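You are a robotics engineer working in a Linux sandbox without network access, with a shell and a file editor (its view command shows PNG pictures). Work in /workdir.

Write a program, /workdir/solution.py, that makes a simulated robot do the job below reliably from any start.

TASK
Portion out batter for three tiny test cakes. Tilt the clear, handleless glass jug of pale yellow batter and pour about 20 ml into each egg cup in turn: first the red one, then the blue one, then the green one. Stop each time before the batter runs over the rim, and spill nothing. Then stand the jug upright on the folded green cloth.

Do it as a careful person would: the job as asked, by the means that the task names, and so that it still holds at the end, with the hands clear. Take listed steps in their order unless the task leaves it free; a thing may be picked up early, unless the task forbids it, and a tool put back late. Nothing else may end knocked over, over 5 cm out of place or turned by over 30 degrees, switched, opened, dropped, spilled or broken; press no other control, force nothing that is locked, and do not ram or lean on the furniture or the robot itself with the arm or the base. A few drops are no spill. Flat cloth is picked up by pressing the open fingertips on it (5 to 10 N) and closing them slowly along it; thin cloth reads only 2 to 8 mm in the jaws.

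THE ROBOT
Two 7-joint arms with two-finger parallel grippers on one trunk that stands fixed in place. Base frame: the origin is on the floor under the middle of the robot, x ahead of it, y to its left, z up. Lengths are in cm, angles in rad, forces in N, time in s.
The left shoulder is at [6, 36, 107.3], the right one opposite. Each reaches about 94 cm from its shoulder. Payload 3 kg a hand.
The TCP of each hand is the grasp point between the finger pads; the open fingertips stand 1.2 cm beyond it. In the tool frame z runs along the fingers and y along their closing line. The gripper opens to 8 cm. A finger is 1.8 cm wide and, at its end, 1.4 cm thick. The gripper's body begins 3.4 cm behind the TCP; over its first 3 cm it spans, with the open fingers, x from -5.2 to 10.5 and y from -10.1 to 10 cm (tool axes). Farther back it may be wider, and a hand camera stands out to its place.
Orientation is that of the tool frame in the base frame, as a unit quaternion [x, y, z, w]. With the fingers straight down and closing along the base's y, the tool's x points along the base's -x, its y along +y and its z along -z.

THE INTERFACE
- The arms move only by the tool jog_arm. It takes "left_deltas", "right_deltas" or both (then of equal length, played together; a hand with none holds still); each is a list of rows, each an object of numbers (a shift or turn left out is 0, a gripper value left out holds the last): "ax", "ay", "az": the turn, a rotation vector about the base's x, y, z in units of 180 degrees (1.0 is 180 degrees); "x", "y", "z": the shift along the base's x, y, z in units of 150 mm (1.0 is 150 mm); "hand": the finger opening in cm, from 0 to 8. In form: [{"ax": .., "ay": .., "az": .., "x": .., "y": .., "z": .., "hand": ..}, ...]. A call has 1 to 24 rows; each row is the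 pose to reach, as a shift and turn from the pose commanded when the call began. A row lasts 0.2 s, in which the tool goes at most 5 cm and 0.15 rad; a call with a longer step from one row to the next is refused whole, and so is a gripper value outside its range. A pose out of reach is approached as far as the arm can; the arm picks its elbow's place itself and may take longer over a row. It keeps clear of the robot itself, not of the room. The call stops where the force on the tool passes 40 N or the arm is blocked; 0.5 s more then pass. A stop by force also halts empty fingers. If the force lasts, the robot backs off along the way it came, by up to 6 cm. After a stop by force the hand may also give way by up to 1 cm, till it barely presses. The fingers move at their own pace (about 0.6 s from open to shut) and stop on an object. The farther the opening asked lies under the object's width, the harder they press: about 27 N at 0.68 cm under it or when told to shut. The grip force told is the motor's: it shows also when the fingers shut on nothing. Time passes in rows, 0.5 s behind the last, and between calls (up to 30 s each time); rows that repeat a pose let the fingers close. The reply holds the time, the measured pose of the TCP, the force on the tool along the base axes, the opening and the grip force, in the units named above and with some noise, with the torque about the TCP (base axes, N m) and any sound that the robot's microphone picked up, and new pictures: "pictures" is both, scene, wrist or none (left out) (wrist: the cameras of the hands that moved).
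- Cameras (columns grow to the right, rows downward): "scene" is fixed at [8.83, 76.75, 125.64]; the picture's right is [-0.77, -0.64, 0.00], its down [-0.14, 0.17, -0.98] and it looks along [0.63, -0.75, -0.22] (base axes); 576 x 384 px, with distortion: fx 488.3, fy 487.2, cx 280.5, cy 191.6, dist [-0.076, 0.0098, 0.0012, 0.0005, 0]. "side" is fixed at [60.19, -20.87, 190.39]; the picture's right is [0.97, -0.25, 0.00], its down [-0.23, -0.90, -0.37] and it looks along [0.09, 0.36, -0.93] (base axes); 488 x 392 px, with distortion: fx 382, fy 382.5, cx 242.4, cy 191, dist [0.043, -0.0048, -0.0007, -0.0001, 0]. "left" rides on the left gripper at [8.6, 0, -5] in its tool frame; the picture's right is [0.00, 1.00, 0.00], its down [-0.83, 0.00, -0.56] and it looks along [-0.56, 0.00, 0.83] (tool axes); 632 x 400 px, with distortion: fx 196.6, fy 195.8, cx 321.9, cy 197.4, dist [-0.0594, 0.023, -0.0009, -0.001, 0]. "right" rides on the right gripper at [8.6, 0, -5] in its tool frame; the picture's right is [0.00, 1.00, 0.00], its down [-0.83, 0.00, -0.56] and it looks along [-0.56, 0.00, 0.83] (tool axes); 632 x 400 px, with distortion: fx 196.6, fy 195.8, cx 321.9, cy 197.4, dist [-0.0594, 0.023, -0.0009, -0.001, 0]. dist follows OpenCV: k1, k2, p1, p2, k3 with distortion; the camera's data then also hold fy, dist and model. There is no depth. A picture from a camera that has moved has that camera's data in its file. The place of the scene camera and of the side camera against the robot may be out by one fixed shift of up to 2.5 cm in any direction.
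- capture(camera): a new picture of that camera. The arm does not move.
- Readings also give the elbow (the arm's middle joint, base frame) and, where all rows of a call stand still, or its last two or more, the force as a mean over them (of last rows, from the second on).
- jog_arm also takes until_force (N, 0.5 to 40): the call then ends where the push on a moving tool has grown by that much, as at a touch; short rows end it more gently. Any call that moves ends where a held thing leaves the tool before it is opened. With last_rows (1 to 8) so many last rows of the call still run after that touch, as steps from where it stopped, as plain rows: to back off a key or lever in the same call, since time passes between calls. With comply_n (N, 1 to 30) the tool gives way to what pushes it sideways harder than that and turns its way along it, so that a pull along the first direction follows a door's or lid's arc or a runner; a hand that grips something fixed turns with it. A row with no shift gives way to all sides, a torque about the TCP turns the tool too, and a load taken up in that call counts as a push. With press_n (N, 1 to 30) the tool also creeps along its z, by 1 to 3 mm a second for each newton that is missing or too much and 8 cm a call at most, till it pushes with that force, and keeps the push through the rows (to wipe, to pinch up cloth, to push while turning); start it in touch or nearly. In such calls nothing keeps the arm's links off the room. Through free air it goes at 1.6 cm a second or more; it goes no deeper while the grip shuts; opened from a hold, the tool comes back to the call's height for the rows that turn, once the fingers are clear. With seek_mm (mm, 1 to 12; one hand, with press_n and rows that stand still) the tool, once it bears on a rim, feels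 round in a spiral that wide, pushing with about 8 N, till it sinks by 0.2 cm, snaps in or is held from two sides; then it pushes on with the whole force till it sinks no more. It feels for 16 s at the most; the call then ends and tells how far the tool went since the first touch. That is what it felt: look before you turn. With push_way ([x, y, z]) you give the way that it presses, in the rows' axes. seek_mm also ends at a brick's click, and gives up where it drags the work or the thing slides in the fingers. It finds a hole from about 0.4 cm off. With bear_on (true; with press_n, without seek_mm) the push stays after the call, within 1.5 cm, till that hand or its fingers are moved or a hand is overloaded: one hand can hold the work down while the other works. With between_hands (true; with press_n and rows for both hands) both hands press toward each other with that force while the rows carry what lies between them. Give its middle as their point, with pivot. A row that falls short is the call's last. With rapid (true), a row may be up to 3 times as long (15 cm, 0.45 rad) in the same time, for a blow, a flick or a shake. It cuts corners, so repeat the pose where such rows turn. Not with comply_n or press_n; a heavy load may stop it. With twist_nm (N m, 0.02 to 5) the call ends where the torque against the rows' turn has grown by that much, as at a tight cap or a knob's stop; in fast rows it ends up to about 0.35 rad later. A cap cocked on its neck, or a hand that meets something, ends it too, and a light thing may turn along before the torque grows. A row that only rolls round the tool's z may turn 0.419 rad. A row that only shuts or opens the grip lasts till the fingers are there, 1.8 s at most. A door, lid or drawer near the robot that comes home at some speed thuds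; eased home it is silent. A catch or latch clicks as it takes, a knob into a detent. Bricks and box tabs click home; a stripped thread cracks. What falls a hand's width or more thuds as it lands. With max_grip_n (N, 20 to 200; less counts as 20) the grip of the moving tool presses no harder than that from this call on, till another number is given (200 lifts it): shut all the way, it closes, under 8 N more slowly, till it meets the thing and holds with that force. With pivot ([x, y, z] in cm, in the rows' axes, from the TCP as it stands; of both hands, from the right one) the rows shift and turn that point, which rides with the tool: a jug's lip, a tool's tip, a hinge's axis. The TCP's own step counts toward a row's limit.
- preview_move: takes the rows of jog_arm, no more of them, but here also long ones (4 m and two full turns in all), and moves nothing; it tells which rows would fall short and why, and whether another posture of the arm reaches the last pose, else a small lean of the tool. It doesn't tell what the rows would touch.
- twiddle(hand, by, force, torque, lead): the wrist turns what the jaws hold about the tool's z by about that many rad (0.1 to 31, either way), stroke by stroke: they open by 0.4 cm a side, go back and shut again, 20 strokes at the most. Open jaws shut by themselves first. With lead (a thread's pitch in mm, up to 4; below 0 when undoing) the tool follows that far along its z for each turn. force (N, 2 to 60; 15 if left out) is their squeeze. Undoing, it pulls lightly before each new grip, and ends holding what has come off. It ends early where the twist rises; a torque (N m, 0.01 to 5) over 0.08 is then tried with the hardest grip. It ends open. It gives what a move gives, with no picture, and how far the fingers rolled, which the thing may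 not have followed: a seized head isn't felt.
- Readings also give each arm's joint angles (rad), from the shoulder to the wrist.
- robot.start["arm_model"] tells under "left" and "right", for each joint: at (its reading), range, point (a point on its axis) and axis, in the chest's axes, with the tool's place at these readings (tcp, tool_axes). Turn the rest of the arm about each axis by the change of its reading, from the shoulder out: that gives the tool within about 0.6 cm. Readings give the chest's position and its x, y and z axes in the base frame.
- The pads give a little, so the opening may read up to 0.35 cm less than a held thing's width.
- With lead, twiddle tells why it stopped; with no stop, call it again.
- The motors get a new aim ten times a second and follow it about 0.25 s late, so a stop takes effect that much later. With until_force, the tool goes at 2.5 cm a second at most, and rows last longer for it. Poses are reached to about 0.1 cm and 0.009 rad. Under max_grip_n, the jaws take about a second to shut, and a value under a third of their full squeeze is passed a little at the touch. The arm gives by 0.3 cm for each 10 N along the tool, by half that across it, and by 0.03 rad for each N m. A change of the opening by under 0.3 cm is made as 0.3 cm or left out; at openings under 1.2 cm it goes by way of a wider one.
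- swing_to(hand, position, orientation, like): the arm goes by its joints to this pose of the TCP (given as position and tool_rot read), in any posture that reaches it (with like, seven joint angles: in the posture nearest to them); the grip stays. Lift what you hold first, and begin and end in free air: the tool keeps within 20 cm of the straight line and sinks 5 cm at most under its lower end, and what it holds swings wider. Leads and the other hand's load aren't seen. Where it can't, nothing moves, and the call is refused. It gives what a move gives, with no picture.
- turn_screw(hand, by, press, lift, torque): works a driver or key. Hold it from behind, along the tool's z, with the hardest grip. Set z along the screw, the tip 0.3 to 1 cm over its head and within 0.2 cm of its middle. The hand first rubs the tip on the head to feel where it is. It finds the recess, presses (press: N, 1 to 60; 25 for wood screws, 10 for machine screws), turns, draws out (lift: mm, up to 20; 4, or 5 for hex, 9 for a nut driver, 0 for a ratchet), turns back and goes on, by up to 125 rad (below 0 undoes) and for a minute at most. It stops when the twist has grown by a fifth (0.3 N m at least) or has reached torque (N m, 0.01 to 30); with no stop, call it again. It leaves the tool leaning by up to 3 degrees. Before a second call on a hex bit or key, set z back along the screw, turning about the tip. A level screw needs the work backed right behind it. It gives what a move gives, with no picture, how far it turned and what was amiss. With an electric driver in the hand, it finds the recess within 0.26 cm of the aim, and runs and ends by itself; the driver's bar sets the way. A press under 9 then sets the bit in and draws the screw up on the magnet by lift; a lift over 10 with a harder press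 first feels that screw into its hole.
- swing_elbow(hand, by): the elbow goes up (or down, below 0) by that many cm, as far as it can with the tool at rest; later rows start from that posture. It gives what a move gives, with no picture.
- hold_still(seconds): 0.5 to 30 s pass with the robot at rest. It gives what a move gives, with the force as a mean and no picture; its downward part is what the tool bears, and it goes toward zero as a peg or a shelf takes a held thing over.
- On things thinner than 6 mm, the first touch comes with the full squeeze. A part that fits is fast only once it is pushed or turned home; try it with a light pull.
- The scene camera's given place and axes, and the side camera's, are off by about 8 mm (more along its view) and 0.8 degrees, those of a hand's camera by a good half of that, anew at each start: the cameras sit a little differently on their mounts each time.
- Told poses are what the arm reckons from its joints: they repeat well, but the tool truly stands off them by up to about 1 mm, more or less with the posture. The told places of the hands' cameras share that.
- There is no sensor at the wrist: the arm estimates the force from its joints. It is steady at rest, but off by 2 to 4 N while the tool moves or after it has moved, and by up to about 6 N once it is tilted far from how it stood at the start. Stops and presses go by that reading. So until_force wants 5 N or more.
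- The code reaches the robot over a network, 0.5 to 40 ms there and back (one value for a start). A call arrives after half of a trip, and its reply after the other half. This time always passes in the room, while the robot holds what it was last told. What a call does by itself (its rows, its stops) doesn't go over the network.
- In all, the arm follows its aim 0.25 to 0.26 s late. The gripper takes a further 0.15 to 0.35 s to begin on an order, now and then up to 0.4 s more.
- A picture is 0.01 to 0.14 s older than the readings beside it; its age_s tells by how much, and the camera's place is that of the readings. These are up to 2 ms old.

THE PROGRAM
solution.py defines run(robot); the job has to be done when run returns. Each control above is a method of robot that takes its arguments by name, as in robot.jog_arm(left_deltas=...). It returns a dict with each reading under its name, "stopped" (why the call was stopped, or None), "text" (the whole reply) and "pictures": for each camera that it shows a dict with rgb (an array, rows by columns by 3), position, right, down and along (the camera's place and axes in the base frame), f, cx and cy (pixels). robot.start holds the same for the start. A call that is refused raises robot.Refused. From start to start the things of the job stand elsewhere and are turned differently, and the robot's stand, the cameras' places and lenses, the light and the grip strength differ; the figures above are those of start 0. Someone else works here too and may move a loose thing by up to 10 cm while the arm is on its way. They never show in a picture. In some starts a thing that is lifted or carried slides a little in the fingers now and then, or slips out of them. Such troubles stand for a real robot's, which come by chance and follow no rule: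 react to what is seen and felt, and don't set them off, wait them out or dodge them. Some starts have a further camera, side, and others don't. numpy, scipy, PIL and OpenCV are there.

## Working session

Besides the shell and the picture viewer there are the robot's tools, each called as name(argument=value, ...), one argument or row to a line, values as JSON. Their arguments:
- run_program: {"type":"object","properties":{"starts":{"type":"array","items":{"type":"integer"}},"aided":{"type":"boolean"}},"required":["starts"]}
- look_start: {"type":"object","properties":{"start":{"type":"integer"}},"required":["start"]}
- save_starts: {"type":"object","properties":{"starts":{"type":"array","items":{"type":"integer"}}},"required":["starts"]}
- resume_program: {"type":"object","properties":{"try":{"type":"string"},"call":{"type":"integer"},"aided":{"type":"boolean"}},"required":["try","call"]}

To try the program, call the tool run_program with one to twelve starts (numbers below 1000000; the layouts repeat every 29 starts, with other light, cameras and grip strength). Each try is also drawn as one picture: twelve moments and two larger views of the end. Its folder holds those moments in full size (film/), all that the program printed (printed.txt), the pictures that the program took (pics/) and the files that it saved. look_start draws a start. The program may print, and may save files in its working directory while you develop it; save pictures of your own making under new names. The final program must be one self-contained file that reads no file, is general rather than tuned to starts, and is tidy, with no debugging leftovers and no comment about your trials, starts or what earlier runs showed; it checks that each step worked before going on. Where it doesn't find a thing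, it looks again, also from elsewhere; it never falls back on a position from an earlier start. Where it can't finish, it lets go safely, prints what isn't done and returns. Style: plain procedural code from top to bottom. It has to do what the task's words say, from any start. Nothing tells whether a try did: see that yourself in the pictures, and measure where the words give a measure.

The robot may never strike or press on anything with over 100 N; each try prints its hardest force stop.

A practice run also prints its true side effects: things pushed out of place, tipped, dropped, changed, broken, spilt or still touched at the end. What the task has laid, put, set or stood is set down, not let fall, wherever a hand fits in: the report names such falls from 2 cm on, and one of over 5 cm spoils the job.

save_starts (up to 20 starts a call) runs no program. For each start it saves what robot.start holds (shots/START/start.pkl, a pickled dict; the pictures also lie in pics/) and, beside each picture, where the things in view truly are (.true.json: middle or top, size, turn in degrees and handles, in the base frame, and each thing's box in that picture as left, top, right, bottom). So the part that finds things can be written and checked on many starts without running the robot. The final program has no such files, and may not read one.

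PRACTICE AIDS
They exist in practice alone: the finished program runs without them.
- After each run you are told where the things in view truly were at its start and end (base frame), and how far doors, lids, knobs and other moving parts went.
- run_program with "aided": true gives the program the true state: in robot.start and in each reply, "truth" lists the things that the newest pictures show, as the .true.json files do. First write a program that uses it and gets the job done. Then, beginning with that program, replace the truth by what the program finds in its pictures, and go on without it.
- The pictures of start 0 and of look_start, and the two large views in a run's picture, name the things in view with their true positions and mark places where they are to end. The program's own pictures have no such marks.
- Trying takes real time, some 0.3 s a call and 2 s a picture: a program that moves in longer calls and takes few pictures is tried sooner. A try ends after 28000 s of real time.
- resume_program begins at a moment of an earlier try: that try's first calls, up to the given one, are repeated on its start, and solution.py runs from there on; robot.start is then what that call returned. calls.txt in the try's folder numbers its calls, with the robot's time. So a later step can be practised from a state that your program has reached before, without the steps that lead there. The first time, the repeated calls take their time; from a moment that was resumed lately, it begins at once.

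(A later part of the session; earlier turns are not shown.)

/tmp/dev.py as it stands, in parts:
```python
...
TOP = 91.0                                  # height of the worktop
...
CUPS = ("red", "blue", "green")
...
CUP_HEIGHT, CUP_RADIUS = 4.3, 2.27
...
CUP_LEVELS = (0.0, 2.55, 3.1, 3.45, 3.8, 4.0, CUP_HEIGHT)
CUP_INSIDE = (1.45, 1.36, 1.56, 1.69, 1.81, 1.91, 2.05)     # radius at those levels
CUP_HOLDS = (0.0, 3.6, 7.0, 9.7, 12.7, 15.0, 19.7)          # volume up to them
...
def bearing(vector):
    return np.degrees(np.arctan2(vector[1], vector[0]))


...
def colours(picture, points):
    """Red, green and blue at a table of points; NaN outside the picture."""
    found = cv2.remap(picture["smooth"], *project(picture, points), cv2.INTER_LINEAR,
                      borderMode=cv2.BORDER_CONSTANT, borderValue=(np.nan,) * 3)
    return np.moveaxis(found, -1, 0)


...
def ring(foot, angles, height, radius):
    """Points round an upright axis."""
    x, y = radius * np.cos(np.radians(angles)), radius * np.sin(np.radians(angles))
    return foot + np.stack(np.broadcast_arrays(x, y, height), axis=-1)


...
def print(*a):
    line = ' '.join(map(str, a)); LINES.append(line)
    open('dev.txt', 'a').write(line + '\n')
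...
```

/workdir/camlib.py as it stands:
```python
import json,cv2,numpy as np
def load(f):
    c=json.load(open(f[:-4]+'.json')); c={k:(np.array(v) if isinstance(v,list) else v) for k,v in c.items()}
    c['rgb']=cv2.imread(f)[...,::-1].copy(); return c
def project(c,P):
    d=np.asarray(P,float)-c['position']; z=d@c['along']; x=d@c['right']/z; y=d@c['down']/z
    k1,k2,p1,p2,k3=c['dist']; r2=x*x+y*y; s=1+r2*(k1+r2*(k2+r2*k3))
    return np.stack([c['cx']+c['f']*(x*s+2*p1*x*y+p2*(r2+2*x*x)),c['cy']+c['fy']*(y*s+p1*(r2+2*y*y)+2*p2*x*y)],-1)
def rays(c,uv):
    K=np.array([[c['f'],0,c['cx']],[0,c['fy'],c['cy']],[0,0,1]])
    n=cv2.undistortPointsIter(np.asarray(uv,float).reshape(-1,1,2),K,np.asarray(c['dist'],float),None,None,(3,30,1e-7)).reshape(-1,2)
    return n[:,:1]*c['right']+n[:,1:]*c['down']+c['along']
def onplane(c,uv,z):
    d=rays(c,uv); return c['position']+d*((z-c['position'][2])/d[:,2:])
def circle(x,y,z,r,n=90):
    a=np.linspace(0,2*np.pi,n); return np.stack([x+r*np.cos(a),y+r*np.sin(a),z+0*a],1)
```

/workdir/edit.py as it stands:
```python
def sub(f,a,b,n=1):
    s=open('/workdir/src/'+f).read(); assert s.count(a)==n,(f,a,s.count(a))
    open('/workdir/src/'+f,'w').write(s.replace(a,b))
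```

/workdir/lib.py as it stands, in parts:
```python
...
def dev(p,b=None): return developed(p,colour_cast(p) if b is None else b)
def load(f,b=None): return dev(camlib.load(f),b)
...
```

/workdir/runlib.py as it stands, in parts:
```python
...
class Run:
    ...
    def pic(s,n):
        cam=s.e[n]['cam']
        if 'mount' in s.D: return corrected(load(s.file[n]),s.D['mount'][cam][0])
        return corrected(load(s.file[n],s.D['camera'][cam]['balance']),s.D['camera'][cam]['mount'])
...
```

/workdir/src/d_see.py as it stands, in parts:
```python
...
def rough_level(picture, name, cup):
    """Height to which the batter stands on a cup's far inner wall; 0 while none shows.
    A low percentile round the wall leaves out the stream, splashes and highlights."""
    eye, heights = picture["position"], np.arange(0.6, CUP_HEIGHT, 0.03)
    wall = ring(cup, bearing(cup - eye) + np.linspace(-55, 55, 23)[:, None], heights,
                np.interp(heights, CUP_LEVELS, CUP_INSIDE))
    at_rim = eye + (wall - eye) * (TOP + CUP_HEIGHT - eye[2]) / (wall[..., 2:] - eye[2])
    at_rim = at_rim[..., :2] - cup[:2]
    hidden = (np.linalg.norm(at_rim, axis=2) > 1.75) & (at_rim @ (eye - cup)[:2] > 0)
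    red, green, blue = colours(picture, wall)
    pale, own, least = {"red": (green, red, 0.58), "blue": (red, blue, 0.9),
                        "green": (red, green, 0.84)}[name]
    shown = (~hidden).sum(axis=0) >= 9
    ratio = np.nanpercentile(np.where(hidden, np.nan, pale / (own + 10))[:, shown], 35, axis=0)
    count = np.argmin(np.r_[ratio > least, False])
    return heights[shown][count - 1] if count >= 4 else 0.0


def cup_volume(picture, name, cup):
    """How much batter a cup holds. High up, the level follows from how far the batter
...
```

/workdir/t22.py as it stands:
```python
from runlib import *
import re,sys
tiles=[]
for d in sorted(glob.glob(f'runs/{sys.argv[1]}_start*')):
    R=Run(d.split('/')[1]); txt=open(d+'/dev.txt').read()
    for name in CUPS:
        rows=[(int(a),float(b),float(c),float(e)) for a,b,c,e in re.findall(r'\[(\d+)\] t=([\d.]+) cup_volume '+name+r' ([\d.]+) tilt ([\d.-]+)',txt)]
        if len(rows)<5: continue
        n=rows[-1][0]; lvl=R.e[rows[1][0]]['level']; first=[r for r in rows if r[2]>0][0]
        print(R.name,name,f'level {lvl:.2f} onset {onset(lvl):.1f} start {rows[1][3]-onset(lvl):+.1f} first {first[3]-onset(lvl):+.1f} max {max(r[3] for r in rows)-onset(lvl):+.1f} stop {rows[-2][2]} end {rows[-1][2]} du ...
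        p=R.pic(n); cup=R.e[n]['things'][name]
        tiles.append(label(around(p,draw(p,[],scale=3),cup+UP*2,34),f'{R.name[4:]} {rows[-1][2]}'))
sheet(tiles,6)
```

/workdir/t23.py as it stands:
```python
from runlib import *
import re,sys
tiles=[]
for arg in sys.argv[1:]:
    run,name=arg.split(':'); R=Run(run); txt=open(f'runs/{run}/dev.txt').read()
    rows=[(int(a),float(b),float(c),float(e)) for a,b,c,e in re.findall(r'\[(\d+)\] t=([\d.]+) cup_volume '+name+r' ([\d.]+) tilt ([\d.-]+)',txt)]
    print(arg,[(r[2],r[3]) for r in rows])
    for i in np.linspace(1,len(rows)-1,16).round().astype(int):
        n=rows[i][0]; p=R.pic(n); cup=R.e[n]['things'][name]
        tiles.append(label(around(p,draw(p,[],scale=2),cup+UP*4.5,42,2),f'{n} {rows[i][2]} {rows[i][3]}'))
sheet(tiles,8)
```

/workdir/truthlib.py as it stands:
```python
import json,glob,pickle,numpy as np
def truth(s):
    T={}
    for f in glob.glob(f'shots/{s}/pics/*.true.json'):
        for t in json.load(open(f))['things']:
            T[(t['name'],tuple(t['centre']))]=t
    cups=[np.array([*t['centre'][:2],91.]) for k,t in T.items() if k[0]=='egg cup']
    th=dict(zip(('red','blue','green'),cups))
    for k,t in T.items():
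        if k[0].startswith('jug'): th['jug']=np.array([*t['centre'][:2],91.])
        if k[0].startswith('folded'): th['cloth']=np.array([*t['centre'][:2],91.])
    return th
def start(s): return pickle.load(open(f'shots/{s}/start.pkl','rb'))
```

run_program(
  starts=[5,0,10,22],
  aided=true,
)

```text
start 5: the program ran to its end; ended at 251 s after 336 calls; force stops 0; side effects: none; picture: runs/017_start5/film.png
truly, at the start (base frame, cm): jug of waffle batter middle [69.3, 2.0, 97.0], turned 23.0 degrees; egg cup middle [65.4, -9.9, 93.1], turned 1.0 degrees; egg cup middle [83.2, -14.0, 93.1], turned -121.0 degrees; egg cup middle [70.0, -21.4, 93.1], turned 158.0 degrees; folded cleaning cloth middle [74.2, 24.6, 91.8], turned 38.0 degrees; hob power key middle [64.4, -48.0, 91.6], slid to -0.0 (shut 0.0, open 0.2); hob minus key middle [64.4, -52.0, 91.6], slid to -0.0 (shut 0.0, open 0.2); hob plus key middle [64.4, -56.0, 91.6], slid to -0.0 (shut 0.0, open 0.2); pepper jar middle [95.5, 36.5, 96.5], turned -70.0 degrees; kitchen roll middle [103.0, 20.0, 102.5], turned -90.0 degrees
truly, at the end (base frame, cm): jug of waffle batter middle [74.0, 25.4, 98.6], turned 6.0 degrees; egg cup middle [65.4, -9.9, 93.1], turned 1.0 degrees; egg cup middle [83.2, -14.0, 93.1], turned -121.0 degrees; egg cup middle [70.0, -21.4, 93.1], turned 158.0 degrees; folded cleaning cloth middle [74.2, 24.6, 91.8], turned 38.0 degrees; hob power key middle [64.4, -48.0, 91.6], slid to -0.0 (shut 0.0, open 0.2); hob minus key middle [64.4, -52.0, 91.6], slid to -0.0 (shut 0.0, open 0.2); hob plus key middle [64.4, -56.0, 91.6], slid to -0.0 (shut 0.0, open 0.2); air fryer timer dial middle [83.3, 64.5, 112.9], turned to 0.0 degrees (shut 0.0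, open 270.0)
truly, parts that move: hob power key slides from 0 (shut) to 2 (open) mm: -0 at the start, -0 to -0 on the way, -0 at the end; hob minus key slides from 0 (shut) to 2 (open) mm: -0 at the start, -0 to -0 on the way, -0 at the end; hob plus key slides from 0 (shut) to 2 (open) mm: -0 at the start, -0 to -0 on the way, -0 at the end; air fryer timer dial turns from 0 (shut) to 270 (open) degrees: 0 at the start, 0 to 0 on the way, 0 at the end; hob one zone key slides from 0 (shut) to 2 (open) mm: -0 at the start, -0 to -0 on the way, -0 at the end; hob two zone key slides from 0 (shut) to 2 (open) mm: -0 at the start, -0 to -0 on the way, -0 at the end; hob three zone key slides from 0 (shut) to 2 (open) mm: -0 at the start, -0 to -0 on the way, -0 at the end; top tableware drawer slides from 0 (shut) to 450 (open) mm: 0 at the start, 0 to 0 on the way, 0 at the end
The red cup holds about 17 ml.
JUG red cup 17.4 jug 20.6 w 7.8 7.55 pours 2
The blue cup holds about 18 ml.
JUG blue cup 17.9 jug 15.0 w 7.55 7.55 pours 1
The green cup holds about 18 ml.
JUG green cup 18.3 jug 16.4 w 7.55 7.55 pours 1
The jug stands on the cloth.

start 0: the program ran to its end; ended at 254 s after 266 calls; force stops 0; side effects: none; picture: runs/017_start0/film.png
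truly, at the start (base frame, cm): jug of waffle batter middle [72.5, 17.4, 97.0], turned -79.0 degrees; egg cup middle [68.1, -2.8, 93.1], turned 109.0 degrees; egg cup middle [83.4, -10.3, 93.1], turned -121.0 degrees; egg cup middle [64.7, -21.2, 93.1], turned -42.0 degrees; folded cleaning cloth middle [79.2, 38.9, 91.8], turned 153.0 degrees; hob power key middle [64.4, -48.0, 91.6], slid to -0.0 (shut 0.0, open 0.2); hob minus key middle [64.4, -52.0, 91.6], slid to -0.0 (shut 0.0, open 0.2)
truly, at the end (base frame, cm): jug of waffle batter middle [79.0, 38.4, 98.6], turned -77.0 degrees; egg cup middle [68.1, -2.8, 93.1], turned 109.0 degrees; egg cup middle [83.4, -10.3, 93.1], turned -121.0 degrees; egg cup middle [64.7, -21.2, 93.1], turned -42.0 degrees; folded cleaning cloth middle [79.2, 38.9, 91.8], turned 153.0 degrees; hob power key middle [64.4, -48.0, 91.6], slid to -0.0 (shut 0.0, open 0.2); hob minus key middle [64.4, -52.0, 91.6], slid to -0.0 (shut 0.0, open 0.2); hob plus key middle [64.4, -56.0, 91.6], slid to -0.0 (shut 0.0, open 0.2); air fryer timer dial middle [83.3, 64.5, 112.9], turned to 0.0 degrees (shut 0.0, open 270.0)
truly, parts that move: hob power key slides from 0 (shut) to 2 (open) mm: -0 at the start, -0 to -0 on the way, -0 at the end; hob minus key slides from 0 (shut) to 2 (open) mm: -0 at the start, -0 to -0 on the way, -0 at the end; air fryer timer dial turns from 0 (shut) to 270 (open) degrees: 0 at the start, 0 to 0 on the way, 0 at the end; hob plus key slides from 0 (shut) to 2 (open) mm: -0 at the start, -0 to -0 on the way, -0 at the end; hob one zone key slides from 0 (shut) to 2 (open) mm: -0 at the start, -0 to -0 on the way, -0 at the end; hob two zone key slides from 0 (shut) to 2 (open) mm: -0 at the start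, -0 to -0 on the way, -0 at the end; hob three zone key slides from 0 (shut) to 2 (open) mm: -0 at the start, -0 to -0 on the way, -0 at the end; top tableware drawer slides from 0 (shut) to 450 (open) mm: 0 at the start, 0 to 0 on the way, 0 at the end
The red cup holds about 18 ml.
JUG red cup 18.2 jug 13.7 w 7.5 7.5 pours 1
The blue cup holds about 18 ml.
JUG blue cup 18.1 jug 18.2 w 7.5 7.5 pours 1
The green cup holds about 19 ml.
JUG green cup 18.8 jug 18.2 w 7.5 7.5 pours 1
The jug stands on the cloth.

start 10: the program ran to its end; ended at 255 s after 270 calls; force stops 0; side effects: none; picture: runs/017_start10/film.png
truly, at the start (base frame, cm): jug of waffle batter middle [68.4, 11.5, 97.0], turned -5.0 degrees; egg cup middle [65.9, -13.0, 93.1], turned 166.0 degrees; egg cup middle [70.2, -25.1, 93.1], turned 136.0 degrees; egg cup middle [64.2, -32.4, 93.1], turned -92.0 degrees; folded cleaning cloth middle [70.8, 37.2, 91.8], turned -22.0 degrees; hob power key middle [59.4, -53.0, 91.6], slid to -0.0 (shut 0.0, open 0.2); hob minus key middle [59.4, -57.0, 91.6], slid to -0.0 (shut 0.0, open 0.2); hob plus key middle [59.4, -61.0, 91.6], slid to -0.0 (shut 0.0, open 0.2)
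truly, at the end (base frame, cm): jug of waffle batter middle [70.4, 36.6, 98.6], turned 12.0 degrees; egg cup middle [65.9, -13.0, 93.1], turned 166.0 degrees; egg cup middle [70.2, -25.1, 93.1], turned 136.0 degrees; egg cup middle [64.2, -32.4, 93.1], turned -92.0 degrees; folded cleaning cloth middle [70.8, 37.2, 91.8], turned -22.0 degrees; air fryer timer dial middle [78.3, 59.5, 112.9], turned to 0.0 degrees (shut 0.0, open 270.0); hob power key middle [59.4, -53.0, 91.6], slid to -0.0 (shut 0.0, open 0.2); hob minus key middle [59.4, -57.0, 91.6], slid to -0.0 (shut 0.0, open 0.2); hob plus key middle [59.4, -61.0, 91.6], slid to -0.0 (shut 0.0, open 0.2); air fryer temperature dial middle [78.3, 68.5, 112.9], turned to 0.0 degrees (shut 0.0, open 270.0); hob one zone key middle [59.4, -67.0, 91.6], slid to -0.0 (shut 0.0, open 0.2); hob two zone key middle [59.4, -71.0, 91.6], slid to -0.0 (shut 0.0, open 0.2); paprika jar middle [90.0, 42.5, 96.5], turned -70.0 degrees; air fryer basket middle [84.7, 64.0, 99.3], slid to 0.0 (shut 0.0, open 17.0); pepper jar middle [90.5, 31.5, 96.5], turned -70.0 degrees; marjoram jar middle [91.5, 37.0, 96.5], turned -70.0 degrees
truly, parts that move: hob power key slides from 0 (shut) to 2 (open) mm: -0 at the start, -0 to -0 on the way, -0 at the end; hob minus key slides from 0 (shut) to 2 (open) mm: -0 at the start, -0 to -0 on the way, -0 at the end; hob plus key slides from 0 (shut) to 2 (open) mm: -0 at the start, -0 to -0 on the way, -0 at the end; air fryer timer dial turns from 0 (shut) to 270 (open) degrees: 0 at the start, 0 to 0 on the way, 0 at the end; air fryer temperature dial turns from 0 (shut) to 270 (open) degrees: 0 at the start, 0 to 0 on the way, 0 at the end; air fryer basket slides from 0 (shut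) to 170 (open) mm: 0 at the start, 0 to 0 on the way, 0 at the end; hob one zone key slides from 0 (shut) to 2 (open) mm: -0 at the start, -0 to -0 on the way, -0 at the end; hob two zone key slides from 0 (shut) to 2 (open) mm: -0 at the start, -0 to -0 on the way, -0 at the end
The red cup holds about 18 ml.
JUG red cup 17.5 jug 18.8 w 7.49 7.49 pours 1
The blue cup holds about 17 ml.
JUG blue cup 17.1 jug 17.8 w 7.49 7.49 pours 1
The green cup holds about 18 ml.
JUG green cup 18.4 jug 19.7 w 7.49 7.49 pours 1
The jug stands on the cloth.

start 22: the program ran to its end; ended at 229 s after 301 calls; force stops 0; side effects: none; picture: runs/017_start22/film.png
truly, at the start (base frame, cm): jug of waffle batter middle [68.5, 2.0, 97.0], turned -88.0 degrees; egg cup middle [63.9, -17.7, 93.1], turned -6.0 degrees; egg cup middle [79.0, -20.8, 93.1], turned -101.0 degrees; egg cup middle [64.5, -25.6, 93.1], turned 152.0 degrees; folded cleaning cloth middle [65.4, 18.1, 91.8], turned -137.0 degrees; pepper jar middle [95.5, 31.5, 96.5], turned -70.0 degrees; marjoram jar middle [96.5, 37.0, 96.5], turned -70.0 degrees; kitchen roll middle [103.0, 15.0, 102.5], turned -90.0 degrees; paprika jar middle [95.0, 42.5, 96.5], turned -70.0 degrees; air fryer timer dial middle [83.3, 59.5, 112.9], turned to 0.0 degrees (shut 0.0, open 270.0); hob power key middle [64.4, -53.0, 91.6], slid to -0.0 (shut 0.0, open 0.2)
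truly, at the end (base frame, cm): jug of waffle batter middle [65.2, 18.6, 98.6], turned -102.0 degrees; egg cup middle [63.9, -17.7, 93.1], turned -6.0 degrees; egg cup middle [79.0, -20.8, 93.1], turned -101.0 degrees; egg cup middle [64.5, -25.6, 93.1], turned 152.0 degrees; folded cleaning cloth middle [65.4, 18.1, 91.8], turned -137.0 degrees; hob power key middle [64.4, -53.0, 91.6], slid to -0.0 (shut 0.0, open 0.2); hob minus key middle [64.4, -57.0, 91.6], slid to -0.0 (shut 0.0, open 0.2); air fryer timer dial middle [83.3, 59.5, 112.9], turned to 0.0 degrees (shut 0.0, open 270.0); air fryer temperature dial middle [83.3, 68.5, 112.9], turned to 0.0 degrees (shut 0.0, open 270.0)
truly, parts that move: air fryer timer dial turns from 0 (shut) to 270 (open) degrees: 0 at the start, 0 to 0 on the way, 0 at the end; hob power key slides from 0 (shut) to 2 (open) mm: -0 at the start, -0 to -0 on the way, -0 at the end; hob minus key slides from 0 (shut) to 2 (open) mm: -0 at the start, -0 to -0 on the way, -0 at the end; hob plus key slides from 0 (shut) to 2 (open) mm: -0 at the start, -0 to -0 on the way, -0 at the end; hob one zone key slides from 0 (shut) to 2 (open) mm: -0 at the start, -0 to -0 on the way, -0 at the end; hob two zone key slides from 0 (shut) to 2 (open) mm: -0 at the start, -0 to -0 on the way, -0 at the end; top tableware drawer slides from 0 (shut) to 450 (open) mm: 0 at the start, 0 to 0 on the way, 0 at the end; air fryer temperature dial turns from 0 (shut) to 270 (open) degrees: 0 at the start, 0 to 0 on the way, 0 at the end
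The red cup holds about 18 ml.
JUG red cup 17.6 jug 2.3 w 7.56 7.56 pours 1
The blue cup holds about 17 ml.
JUG blue cup 16.8 jug 19.6 w 7.56 7.56 pours 1
The green cup holds about 18 ml.
JUG green cup 17.9 jug 21.5 w 7.56 7.56 pours 1
The jug stands on the cloth.
```

```bash
cd /workdir && python3 t22.py 017; grep -h plan_pour runs/017*/dev.txt | cut -c1-120; cp pics/m.png pics/m1.png; python3 t23.py 017_start5:red 017_start0:green 017_start22:red >/dev/null; grep -v cup_volume runs/017_start22/dev.txt | cut -c1-150 | sed -n 8,32p
```

```text
017_start0 red level 7.40 onset 54.1 start -9.5 first +0.0 max +2.1 stop 17.0 end 18.2 dur 38
017_start0 blue level 6.98 onset 56.2 start -6.2 first +0.0 max +2.7 stop 16.9 end 18.1 dur 30
017_start0 green level 6.55 onset 58.2 start -5.5 first +2.8 max +2.8 stop 17.9 end 18.8 dur 20
017_start10 red level 5.91 onset 61.4 start -9.5 first +0.0 max +1.7 stop 17.1 end 17.5 dur 38
017_start10 blue level 5.48 onset 63.4 start -6.5 first +0.3 max +1.7 stop 16.8 end 17.1 dur 28
017_start10 green level 5.06 onset 65.5 start -6.6 first +1.4 max +1.7 stop 16.6 end 18.4 dur 23
017_start22 red level 7.32 onset 54.5 start -9.5 first -0.9 max +2.3 stop 16.9 end 17.6 dur 43
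017_start22 blue level 6.91 onset 56.5 start -9.5 first +0.9 max +3.0 stop 16.8 end 16.8 dur 39
017_start22 green level 6.51 onset 58.4 start -5.1 first +1.7 max +3.4 stop 16.9 end 17.9 dur 28
017_start5 red level 7.26 onset 54.8 start -9.5 first +1.8 max +3.9 stop 18.0 end 17.4 dur 65
017_start5 blue level 6.85 onset 56.8 start -9.5 first +3.6 max +5.9 stop 17.5 end 17.9 dur 46
017_start5 green level 6.42 onset 58.9 start -2.4 first +6.2 max +6.4 stop 16.8 end 18.3 dur 22
[15] t=22.6 plan_pour red [86.86 35.    0.  ] [ 62.2    7.06  98.33 -60.    12.     0.  ]
[105] t=80.5 plan_pour blue [68.21 35.    0.  ] [ 77.67  -0.25  98.33 -60.    12.     0.  ]
[178] t=135.7 plan_pour green [82.41 35.    0.  ] [ 61.73  -9.49  98.33 -75.    12.     0.  ]
[15] t=20.3 plan_pour red [73.85  0.    0.  ] [ 60.04  -2.93  98.33 -60.    12.     0.  ]
[107] t=81.5 plan_pour blue [80.69 18.    0.  ] [ 66.42 -10.72 101.33 -75.    12.     0.  ]
[176] t=136.1 plan_pour green [80.7 35.   0. ] [ 60.52 -17.91 101.33 -75.    12.     0.  ]
[15] t=20.1 plan_pour red [112.65  35.     1.  ] [ 59.98  -6.44  98.33 -75.    12.     0.  ]
[119] t=83.1 plan_pour blue [71.03 35.    0.  ] [ 72.99 -10.22  98.33 -60.    12.     0.  ]
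[218] t=148.3 plan_pour green [78.23 35.    0.  ] [ 61.68 -13.98  98.33 -75.    12.     0.  ]
[15] t=20.2 plan_pour red [115.71  35.     0.  ] [ 59.37   0.27  98.33 -60.    12.     0.  ]
[150] t=104.7 plan_pour blue [68.6 35.   0. ] [ 77.27  -4.21  98.33 -60.    12.     0.  ]
[265] t=176.7 plan_pour green [83.73 35.    0.  ] [ 66.25  -7.21 101.33 -75.    12.     0.  ]
[6] t=8.9 look ('right', 'jug') True [68.48  1.92] err [-0.02 -0.08]
[8] t=10.9 look ('right', 'jug') True [68.4   2.12] err [-0.1   0.12]
  T[11] jug [68.5  2.5 97. ] -88.0 0 t 15.0
[13] t=16.9 fit_surface [ 1.42 -0.04  0.85] 0.95 level 7.22 slide [ 0.1  -0.04 -0.1 ] true 
  T[14] in hand [ 0.11  0.02  0.88 -0.18] w 7.59 yaw 30
[15] t=20.1 fit_surface [1.41 0.01 0.88] 0.92 level 7.32 slide [-0.01  0.01 -0.07] true [ 0.01  0.02 -0.07]
[15] t=20.1 take_jug ('right', 1) ('right', 1) [ 68.47   1.63 106.9   97.08   0.     0.  ] w 7.59 f 40.4
[15] t=20.1 plan_pour red [112.65  35.     1.  ] [ 59.98  -6.44  98.33 -75.    12.     0.  ]
[18] t=27.3 camera_mount [ 0.62  0.3  -0.66 -0.15 -0.71  0.08] 1.00
[18] t=27.3 look ('left', 'red') True [ 63.8  -17.54] err [-0.1   0.16]
[19] t=27.3 fit_surface [1.4  0.05 0.94] 0.72 level 7.32 slide [-0.02  0.05 -0.01] true [ 0.    0.08 -0.08]
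[116] t=78.3 pour ('red', np.float64(55.59411249094569))
[117] t=78.3 look ('left', 'red') True [ 63.78 -17.6 ] err [-0.12  0.1 ]
The red cup holds about 18 ml.
[119] t=83.1 fit_surface [1.34 0.17 0.32] 0.48 level 6.91 slide [ 0.34  0.17 -0.63] true [-0.01  0.06 -0.01]
JUG red cup 17.6 jug 2.3 w 7.56 7.56 pours 1
[119] t=83.1 plan_pour blue [71.03 35.    0.  ] [ 72.99 -10.22  98.33 -60.    12.     0.  ]
[123] t=95.1 look ('left', 'blue') True [ 78.94 -20.52] err [-0.06  0.28]
[124] t=95.1 fit_surface [0.86 0.03 0.87] 0.72 level 6.91 slide [-0.14  0.03 -0.08] true [-0.02  0.07 -0.04]
[215] t=143.7 pour ('blue', np.float64(58.30610968697578))
[216] t=143.7 look ('left', 'blue') True [ 78.91 -20.63] err [-0.09  0.17]
The blue cup holds about 17 ml.
[218] t=148.3 fit_surface [0.39 0.1  0.87] 0.72 level 6.51 slide [-0.21  0.1  -0.08] true [ 0.11  0.05 -0.01]
JUG blue cup 16.8 jug 19.6 w 7.56 7.56 pours 1
[218] t=148.3 plan_pour green [78.23 35.    0.  ] [ 61.68 -13.98  98.33 -75.    12.     0.  ]
```

View /workdir/pics/m1.png

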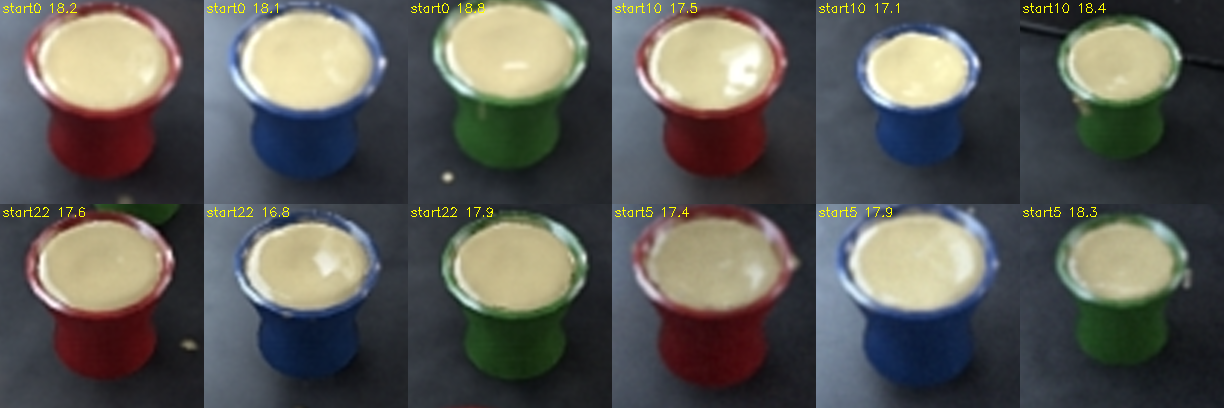

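View /workdir/pics/m.png

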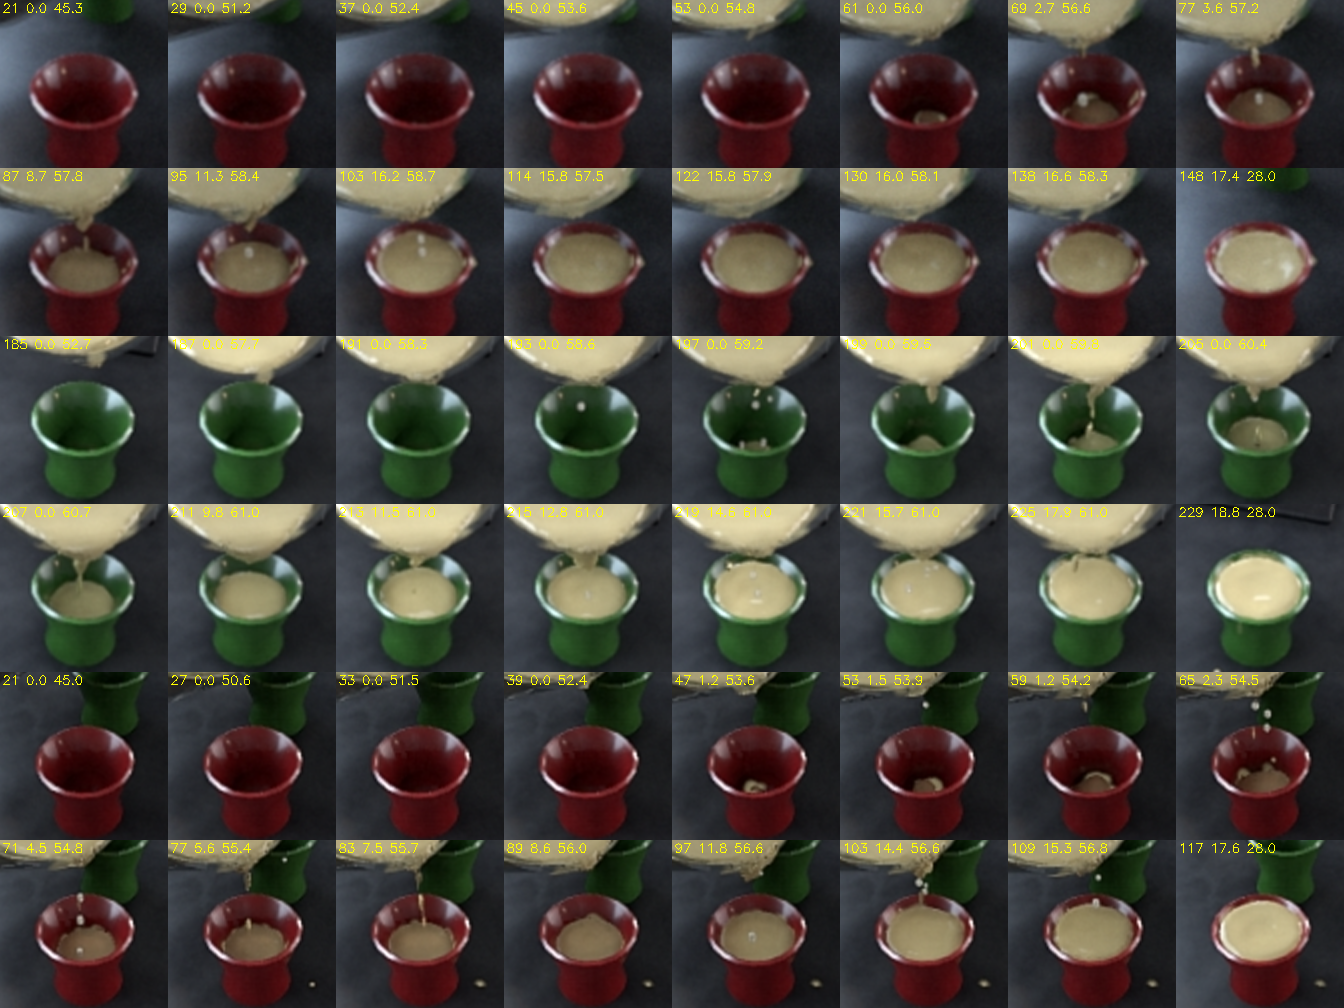

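```bash
cd /workdir && cat > t25.py <<'EOF'
from runlib import *
import re,sys
def profile(picture,name,cup):
    eye, heights = picture["position"], np.arange(0.6, CUP_HEIGHT, 0.03)
    wall = ring(cup, bearing(cup - eye) + np.linspace(-55, 55, 23)[:, None], heights, np.interp(heights, CUP_LEVELS, CUP_INSIDE))
    at_rim = eye + (wall - eye) * (TOP + CUP_HEIGHT - eye[2]) / (wall[..., 2:] - eye[2])
    at_rim = at_rim[..., :2] - cup[:2]
    hidden = (np.linalg.norm(at_rim, axis=2) > 1.75) & (at_rim @ (eye - cup)[:2] > 0)
    rgb=colours(picture, wall); shown = (~hidden).sum(axis=0) >= 9
    return heights[shown], np.where(hidden,np.nan,rgb)[:,:,shown]
def rows_of(run,name):
    return [(int(a),float(b),float(c),float(e)) for a,b,c,e in re.findall(r'\[(\d+)\] t=([\d.]+) cup_volume '+name+r' ([\d.]+) tilt ([\d.-]+)',open(f'runs/{run}/dev.txt').read())]
if __name__=='__main__':
  for arg in sys.argv[1:]:
    run,name,*ns=arg.split(':'); R=Run(run)
    for n in map(int,ns):
        h,rgb=profile(R.pic(n),name,R.e[n]['things'][name]); r,g,b=rgb
        pale,own={"red":(g,r),"blue":(r,b),"green":(r,g)}[name]
        print(run,n,h[0].round(2),np.nanpercentile(pale/(own+10),35,axis=0)[::5], np.nanmedian(rgb[:,:,0],axis=1).round())
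EOF
python3 t25.py 017_start0:green:187:197:201:205:207:211:215 016_start11:green:230:242:246:248:252 017_start5:green:272:276:280:284:288 017_start5:red:21:61:65:69 016_start15:blue:116:122:124:128
```

```text
017_start0 187 0.6 [0.56 0.46 0.45 0.44 0.43 0.4  0.36 0.34 0.33 0.31 0.3  0.28 0.27 0.28 0.31 0.33 0.35 0.37 0.39 0.42 0.48 0.55 0.61 0.65 0.67] [55. 84. 38.]
017_start0 197 0.6 [0.73 0.78 0.85 0.9  0.87 0.76 0.59 0.42 0.32 0.28 0.24 0.23 0.26 0.31 0.36 0.35 0.32 0.34 0.37 0.41 0.46 0.54 0.61 0.65 0.74] [75. 88. 45.]
017_start0 201 0.6 [0.78 0.83 0.88 0.91 0.93 0.94 0.94 0.94 0.93 0.92 0.86 0.7  0.53 0.52 0.53 0.5  0.47 0.46 0.44 0.47 0.5  0.56 0.64 0.68 0.77] [ 99. 113.  62.]
017_start0 205 0.6 [0.79 0.84 0.91 0.94 0.97 0.98 0.99 1.   1.01 1.01 1.01 1.01 1.01 1.01 1.   0.99 0.91 0.63 0.52 0.47 0.48 0.55 0.6  0.67 0.73] [ 91. 103.  57.]
017_start0 207 0.6 [0.82 0.89 0.93 0.98 1.01 1.03 1.03 1.03 1.04 1.04 1.04 1.03 1.03 1.03 1.03 1.02 1.01 0.98 0.82 0.59 0.5  0.54 0.61 0.69 0.76] [106. 114.  64.]
017_start0 211 0.6 [0.88 0.96 1.   1.03 1.05 1.07 1.07 1.07 1.08 1.08 1.08 1.08 1.08 1.08 1.08 1.07 1.07 1.07 1.07 1.06 1.02 0.87 0.68 0.66 0.75] [136. 139.  84.]
017_start0 215 0.6 [0.9  0.97 1.01 1.05 1.07 1.09 1.09 1.09 1.1  1.1  1.1  1.09 1.09 1.09 1.09 1.09 1.09 1.09 1.09 1.09 1.09 1.08 1.05 0.95 0.87] [149. 146.  90.]
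016_start11 230 0.66 [0.5  0.37 0.37 0.36 0.34 0.32 0.31 0.31 0.23 0.18 0.2  0.22 0.24 0.24 0.27 0.28 0.32 0.38 0.43 0.48 0.53 0.55 0.61 0.64 0.67] [47. 75. 32.]
016_start11 242 0.66 [0.77 0.82 0.84 0.76 0.62 0.44 0.35 0.28 0.22 0.22 0.21 0.24 0.29 0.36 0.35 0.37 0.35 0.38 0.4  0.43 0.5  0.55 0.59 0.64 0.68] [75. 87. 47.]
016_start11 246 0.66 [0.79 0.85 0.88 0.89 0.86 0.76 0.64 0.51 0.39 0.32 0.31 0.34 0.36 0.38 0.4  0.4  0.37 0.39 0.41 0.47 0.53 0.6  0.64 0.7  0.76] [83. 95. 54.]
016_start11 248 0.66 [0.83 0.89 0.92 0.94 0.96 0.96 0.95 0.95 0.95 0.93 0.89 0.77 0.63 0.57 0.54 0.51 0.43 0.39 0.39 0.44 0.52 0.59 0.67 0.74 0.79] [87. 97. 55.]
016_start11 252 0.66 [0.85 0.93 0.97 1.   1.02 1.03 1.04 1.03 1.02 1.02 1.02 1.02 1.02 1.02 1.01 0.99 0.93 0.8  0.58 0.52 0.55 0.59 0.66 0.72 0.77] [106. 113.  64.]
017_start5 272 0.9 [0.51 0.41 0.27 0.24 0.24 0.25 0.24 0.22 0.22 0.23 0.24 0.25 0.27 0.29 0.33 0.36 0.39 0.45 0.51 0.55 0.6  0.67 0.66] [46. 74. 33.]
017_start5 276 0.9 [0.53 0.43 0.3  0.28 0.29 0.29 0.28 0.27 0.26 0.24 0.24 0.27 0.29 0.3  0.35 0.37 0.41 0.47 0.54 0.57 0.62 0.68 0.68] [53. 81. 39.]
017_start5 280 0.9 [0.52 0.42 0.28 0.29 0.28 0.28 0.27 0.27 0.25 0.25 0.26 0.29 0.31 0.33 0.35 0.38 0.41 0.46 0.53 0.57 0.62 0.67 0.67] [50. 79. 36.]
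017_start5 284 0.9 [0.58 0.51 0.42 0.32 0.29 0.27 0.24 0.22 0.23 0.24 0.28 0.3  0.29 0.28 0.31 0.35 0.41 0.45 0.51 0.56 0.61 0.66 0.67] [53. 80. 40.]
017_start5 288 0.9 [0.75 0.78 0.81 0.82 0.83 0.8  0.75 0.58 0.43 0.37 0.42 0.46 0.48 0.43 0.4  0.4  0.41 0.46 0.51 0.57 0.62 0.69 0.76] [72. 87. 47.]
017_start5 21 0.96 [0.04 0.03 0.03 0.03 0.03 0.03 0.02 0.03 0.02 0.02 0.03 0.04 0.05 0.07 0.1  0.15 0.23 0.29 0.33 0.36 0.35 0.34 0.37] [41.  2.  2.]
017_start5 61 0.96 [0.58 0.55 0.45 0.24 0.05 0.02 0.03 0.04 0.06 0.07 0.06 0.05 0.04 0.04 0.06 0.13 0.22 0.3  0.35 0.38 0.39 0.37 0.38] [73. 48. 31.]
017_start5 65 0.96 [0.59 0.58 0.6  0.62 0.64 0.64 0.51 0.3  0.17 0.15 0.11 0.07 0.05 0.03 0.06 0.15 0.26 0.31 0.37 0.41 0.41 0.38 0.4 ] [90. 60. 38.]
017_start5 69 0.96 [0.61 0.61 0.6  0.6  0.59 0.59 0.59 0.56 0.46 0.31 0.21 0.12 0.07 0.06 0.08 0.13 0.22 0.32 0.36 0.39 0.4  0.36 0.39] [95. 66. 42.]
016_start15 116 0.6 [0.23 0.18 0.15 0.14 0.13 0.11 0.11 0.1  0.11 0.09 0.09 0.09 0.1  0.11 0.11 0.12 0.14 0.16 0.21 0.32 0.38 0.43 0.47 0.49 0.48] [19. 31. 55.]
016_start15 122 0.6 [0.81 0.49 0.25 0.17 0.11 0.1  0.1  0.09 0.08 0.07 0.07 0.07 0.08 0.09 0.1  0.11 0.12 0.15 0.21 0.3  0.37 0.42 0.46 0.47 0.47] [66. 62. 60.]
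016_start15 124 0.6 [1.31 1.28 1.18 0.97 0.6  0.27 0.14 0.11 0.14 0.18 0.19 0.2  0.21 0.19 0.12 0.12 0.14 0.16 0.21 0.31 0.37 0.43 0.47 0.48 0.48] [121. 106.  80.]
016_start15 128 0.6 [1.37 1.36 1.32 1.32 1.31 1.15 0.96 0.42 0.21 0.2  0.25 0.33 0.38 0.33 0.2  0.15 0.18 0.2  0.25 0.33 0.39 0.43 0.47 0.49 0.49] [125. 109.  80.]
```

```bash
cd /workdir && cat > t26.py <<'EOF'
from t25 import *
seqs=[]
for d in sorted(glob.glob('runs/01[67]_start*')):
    run=d.split('/')[1]; R=Run(run)
    for name in CUPS:
        rows=rows_of(run,name)
        if len(rows)<5: continue
        seq=[]
        for n,t,v,tilt in rows:
            h,rgb=profile(R.pic(n),name,R.e[n]['things'][name]); r,g,b=rgb
            pale,own={"red":(g,r),"blue":(r,b),"green":(r,g)}[name]
            seq.append((n,v,h,np.nanpercentile(pale/(own+10),35,axis=0)))
        seqs.append((run,name,seq))
pickle.dump(seqs,open('/tmp/seqs.pkl','wb'))
EOF
python3 t26.py; cat > t27.py <<'EOF'
from lib import *
import pickle
seqs=pickle.load(open('/tmp/seqs.pkl','rb'))
LEAST={'red':0.52,'blue':0.9,'green':0.8}
for run,name,seq in seqs:
    out=[]
    for n,v,h,ratio in seq:
        pale=ratio>LEAST[name]; start=np.argmax(pale[:20]); count=np.argmin(np.r_[pale[start:],False])
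        lv=h[start+count-1] if count>=4 else 0
        if v<6 and (v>0 or lv>0): out.append(f'{v:.1f}/{np.interp(lv,CUP_LEVELS,CUP_HOLDS):.1f}')
    print(run[2:],name,f'empty max {seq[0][3][:24].max():.2f}',' '.join(out))
EOF
python3 t27.py
```

```text
6_start0 red empty max 0.15 1.4/1.5 2.6/2.7 3.2/3.3 3.5/3.8 4.7/5.1 4.9/5.1 5.3/5.5
6_start0 blue empty max 0.26 1.2/1.2 1.9/1.9 2.2/2.2 2.5/2.5 3.3/3.3 4.2/4.2 5.3/5.3
6_start0 green empty max 0.46 0.0/1.3 0.0/1.8 0.0/2.5 3.2/3.3 5.6/5.8 5.9/6.9
6_start11 red empty max 0.13 1.1/1.1 1.4/1.4 2.1/2.1 2.6/2.7 3.0/3.0 3.1/3.2 3.3/3.5 3.4/3.6 3.8/4.3 3.5/3.8 4.9/5.1 4.9/5.1 4.5/4.9 4.3/4.7 4.7/4.9 5.1/5.3
6_start11 blue empty max 0.36 1.2/1.2 2.0/2.0 2.8/2.8 2.6/2.6 3.0/3.0 3.4/3.4 4.7/4.7 4.9/4.9 5.6/5.6
6_start11 green empty max 0.35 0.0/1.4 0.0/1.8 0.0/3.2 5.3/5.5
6_start15 red empty max 0.13 0.0/1.2 0.0/1.2 1.4/1.5 1.8/1.9 2.4/2.4 3.4/3.4 4.2/4.3 5.3/5.6
6_start15 blue empty max 0.22 1.5/1.5 1.6/1.6 2.1/2.1 2.6/2.6 2.8/2.8 2.6/2.6 3.2/3.2 3.6/3.6 4.3/4.3 5.1/5.1 5.3/5.3
6_start15 green empty max 0.59 1.3/1.3 2.4/2.5 3.3/3.4 4.5/4.5 4.7/4.7 5.3/5.3 5.5/5.6
6_start24 red empty max 0.03 1.0/1.1 0.0/1.0 2.5/2.7 2.8/2.9 2.7/2.8 3.0/3.1 3.0/3.1 3.4/3.5 4.3/4.9 5.6/6.0
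6_start24 blue empty max 0.31 1.3/1.3 1.9/1.9 2.6/2.6 2.9/2.9 3.8/3.8 4.9/4.9 5.6/5.6
6_start24 green empty max 0.37 1.2/1.2 2.8/2.8 3.6/3.6 4.7/4.9 5.3/5.3
6_start3 red empty max 0.08 1.7/1.8 2.6/2.7 3.3/3.4 4.3/4.7 4.9/5.1 5.5/5.6
6_start3 blue empty max 0.28 1.9/1.9 2.7/2.7 3.8/3.8 5.1/5.1
6_start3 green empty max 0.30 0.0/1.4 1.9/2.0 3.4/3.5 4.7/4.9 5.6/5.8
6_start5 red empty max 0.06 1.7/1.8 2.3/2.3 2.8/3.0 3.3/3.3 3.3/3.5 3.6/4.0 4.3/4.5 4.7/5.1 5.6/6.0
7_start0 red empty max 0.09 0.0/1.1 1.6/1.8 2.1/3.4 3.4/4.0 4.7/5.1 5.1/5.3 5.3/5.5 5.1/5.5 5.1/5.5
7_start0 blue empty max 0.21 1.8/1.8 2.1/2.1 2.6/2.6 2.6/2.6 3.5/3.5 4.2/4.2 5.3/5.3 5.5/5.5
7_start0 green empty max 0.42 0.0/1.8 0.0/2.1 0.0/6.8 0.0/8.5
7_start10 red empty max 0.11 1.0/1.1 1.9/2.0 2.4/2.5 2.5/2.6 3.6/4.0 3.5/3.6 4.7/4.9 4.9/5.3 5.6/5.8
7_start10 blue empty max 0.21 1.3/1.3 2.4/2.4 3.5/3.5 4.7/4.7 5.1/5.1 5.6/5.6
7_start10 green empty max 0.36 0.0/1.9 0.0/3.6 5.3/6.2
7_start22 red empty max 0.06 1.2/1.3 1.8/1.8 1.4/1.6 1.5/1.6 1.7/1.8 1.4/1.7 1.2/2.0 1.6/2.7 2.0/2.7 2.3/3.2 3.1/3.3 3.8/4.2 4.5/4.9 4.5/4.9 4.7/5.1 5.6/6.0 5.6/6.0
7_start22 blue empty max 0.19 1.3/1.3 2.1/2.1 2.9/2.9 3.5/3.5 4.0/4.0 5.1/5.1 5.1/5.1 5.3/5.3
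7_start22 green empty max 0.31 0.0/1.1 1.8/1.8 1.8/1.9 2.3/2.5 3.5/3.6 4.7/4.9 5.3/5.5 5.6/5.8
7_start5 red empty max 0.05 0.0/1.6 0.0/2.2 1.6/2.6 2.4/2.5 2.7/2.9 2.5/2.8 1.9/3.6 4.2/4.5 3.6/4.3 4.5/5.1
7_start5 blue empty max 0.10 2.2/2.2 2.6/2.6 3.5/3.5 3.8/3.8 5.3/5.3 5.3/5.3 5.6/5.6
7_start5 green empty max 0.28 0.0/3.0 0.0/5.5 0.0/6.6
```

```bash
cd /workdir && python3 - <<'EOF'
from edit import sub
sub('d_see.py','''(green, red, 0.58)''','''(green, red, 0.52)''')
sub('d_see.py','''(red, green, 0.84)''','''(red, green, 0.8)''')
sub('d_see.py','''    count = np.argmin(np.r_[ratio > least, False])
    return heights[shown][count - 1] if count >= 4 else 0.0
''','''    blurred = np.arange(len(ratio)) < 20    # next to the near rim its colour bleeds in
    votes = np.cumsum(np.select([ratio > least, blurred], [1, 0], -1))
    return heights[shown][votes.argmax()] if votes.max() >= 4 else 0.0
''')
EOF
cat > t28.py <<'EOF'
from t25 import *
from multiprocessing import Pool
def one(run):
    R=Run(run); out=[]
    for name in CUPS:
        rows=rows_of(run,name)
        if len(rows)<5: continue
        new=np.array([cup_volume(R.pic(n),name,R.e[n]['things'][name]) for n,*_ in rows]); old=np.array([r[2] for r in rows])
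        d=np.diff(new)
        out.append(f"{run} {name} first {new[new>0][0]:.1f} maxjump {d.max():.1f} maxback {d.min():.1f} | hi diff {(new-old)[old>12].round(1).min()} {(new-old)[old>12].round(1).max()} | "+' '.join(f'{v:.1f}' for v in new[new>0][-9:]))
    return '\n'.join(out)
if __name__=='__main__':
    with Pool(2) as P: print('\n'.join(P.map(one,[d.split('/')[1] for d in sorted(glob.glob(f'runs/{sys.argv[1]}_start*'))])))
EOF
python3 t28.py '01[67]'
```

```text
016_start0 red first 1.5 maxjump 1.5 maxback 0.0 | hi diff 0.0 0.0 | 10.0 11.1 12.2 13.1 14.4 14.8 15.9 16.5 17.5
016_start0 blue first 1.2 maxjump 1.3 maxback 0.0 | hi diff 0.0 0.0 | 12.1 13.0 14.3 14.7 14.8 15.1 15.8 17.0 17.7
016_start0 green first 1.3 maxjump 2.0 maxback 0.0 | hi diff -0.0 -0.0 | 9.6 10.3 10.9 12.5 13.8 14.6 15.8 16.5 18.5
016_start11 red first 1.1 maxjump 1.3 maxback -0.6 | hi diff 0.0 0.0 | 13.7 14.5 14.9 15.0 15.2 15.8 15.9 16.8 17.9
016_start11 blue first 1.2 maxjump 1.3 maxback -0.2 | hi diff 0.0 0.0 | 12.1 12.8 14.1 14.5 15.6 15.6 16.0 17.3 17.7
016_start11 green first 1.4 maxjump 2.3 maxback -0.0 | hi diff -0.1 0.0 | 12.1 12.6 14.1 14.4 15.2 15.8 16.3 17.2 18.8
016_start15 red first 1.2 maxjump 1.6 maxback 0.0 | hi diff -0.0 -0.0 | 12.1 12.9 13.0 14.0 14.5 15.2 15.8 16.8 17.7
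016_start15 blue first 1.5 maxjump 1.5 maxback -0.2 | hi diff 0.0 0.0 | 12.9 14.3 14.4 15.4 15.6 16.1 16.5 17.0 17.8
016_start15 green first 1.3 maxjump 1.3 maxback -0.1 | hi diff 0.0 0.0 | 12.8 13.8 14.6 14.7 14.6 15.1 15.7 16.8 17.1
016_start24 red first 1.1 maxjump 2.1 maxback -0.1 | hi diff 0.0 0.0 | 13.2 13.6 13.8 14.7 15.0 16.1 16.2 18.3 18.9
016_start24 blue first 1.3 maxjump 1.4 maxback 0.0 | hi diff -0.0 -0.0 | 12.8 13.2 14.6 15.0 15.2 16.2 16.5 17.6 18.0
016_start24 green first 1.2 maxjump 1.6 maxback 0.0 | hi diff 0.0 0.0 | 12.0 12.5 12.8 12.9 13.4 14.8 15.8 16.9 18.2
016_start3 red first 1.8 maxjump 1.8 maxback 0.0 | hi diff -0.0 -0.0 | 13.1 13.9 14.4 15.0 15.7 16.1 16.3 16.9 17.8
016_start3 blue first 1.9 maxjump 1.9 maxback 0.0 | hi diff -0.0 -0.0 | 12.0 12.8 13.3 14.6 14.7 14.9 16.1 16.6 17.7
016_start3 green first 1.4 maxjump 1.5 maxback -0.2 | hi diff -0.0 -0.0 | 13.0 14.2 14.6 15.7 16.2 16.3 16.6 17.5 17.4
016_start5 red first 1.8 maxjump 1.8 maxback 0.0 | hi diff 0.0 0.0 | 10.9 11.8 12.4 13.4 14.7 15.0 15.7 16.5 17.5
017_start0 red first 1.4 maxjump 1.6 maxback 0.0 | hi diff 0.0 0.0 | 10.8 11.1 12.2 13.1 14.5 14.9 16.2 17.0 18.2
017_start0 blue first 1.8 maxjump 1.8 maxback 0.0 | hi diff 0.0 0.0 | 13.1 14.0 14.6 14.7 14.9 16.0 16.0 16.9 18.1
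017_start0 green first 1.8 maxjump 1.8 maxback 0.0 | hi diff -0.0 -0.0 | 9.8 11.5 12.8 14.5 14.6 15.7 16.2 17.9 18.8
017_start10 red first 1.1 maxjump 1.6 maxback -0.4 | hi diff 0.0 0.0 | 13.8 14.6 14.9 15.7 16.1 16.4 16.6 17.1 17.5
017_start10 blue first 1.3 maxjump 1.4 maxback 0.0 | hi diff 0.0 0.0 | 12.0 12.9 14.0 14.6 14.8 15.2 15.6 16.8 17.1
017_start10 green first 1.9 maxjump 2.1 maxback -0.2 | hi diff 0.0 0.0 | 10.0 11.7 12.3 13.1 14.5 15.2 15.8 16.6 18.4
017_start22 red first 1.3 maxjump 1.8 maxback -0.3 | hi diff 0.0 0.0 | 12.0 12.6 14.4 14.6 14.8 15.3 16.1 16.9 17.6
017_start22 blue first 1.3 maxjump 1.8 maxback 0.0 | hi diff 0.0 0.0 | 10.6 11.6 12.3 13.4 13.9 14.7 15.0 16.8 16.8
017_start22 green first 1.1 maxjump 1.3 maxback 0.0 | hi diff 0.0 0.0 | 11.9 12.0 12.3 13.5 14.2 15.4 15.8 16.9 17.9
017_start5 red first 1.6 maxjump 2.0 maxback -0.6 | hi diff 0.0 0.0 | 16.0 16.0 16.3 16.5 16.6 16.8 16.8 18.0 17.4
017_start5 blue first 2.2 maxjump 2.2 maxback 0.0 | hi diff -0.0 -0.0 | 12.2 13.2 13.4 14.9 15.2 16.2 16.5 17.5 17.9
017_start5 green first 2.1 maxjump 2.1 maxback -0.1 | hi diff -0.0 -0.0 | 11.3 12.4 13.3 14.3 15.5 15.5 15.9 16.8 18.3
```

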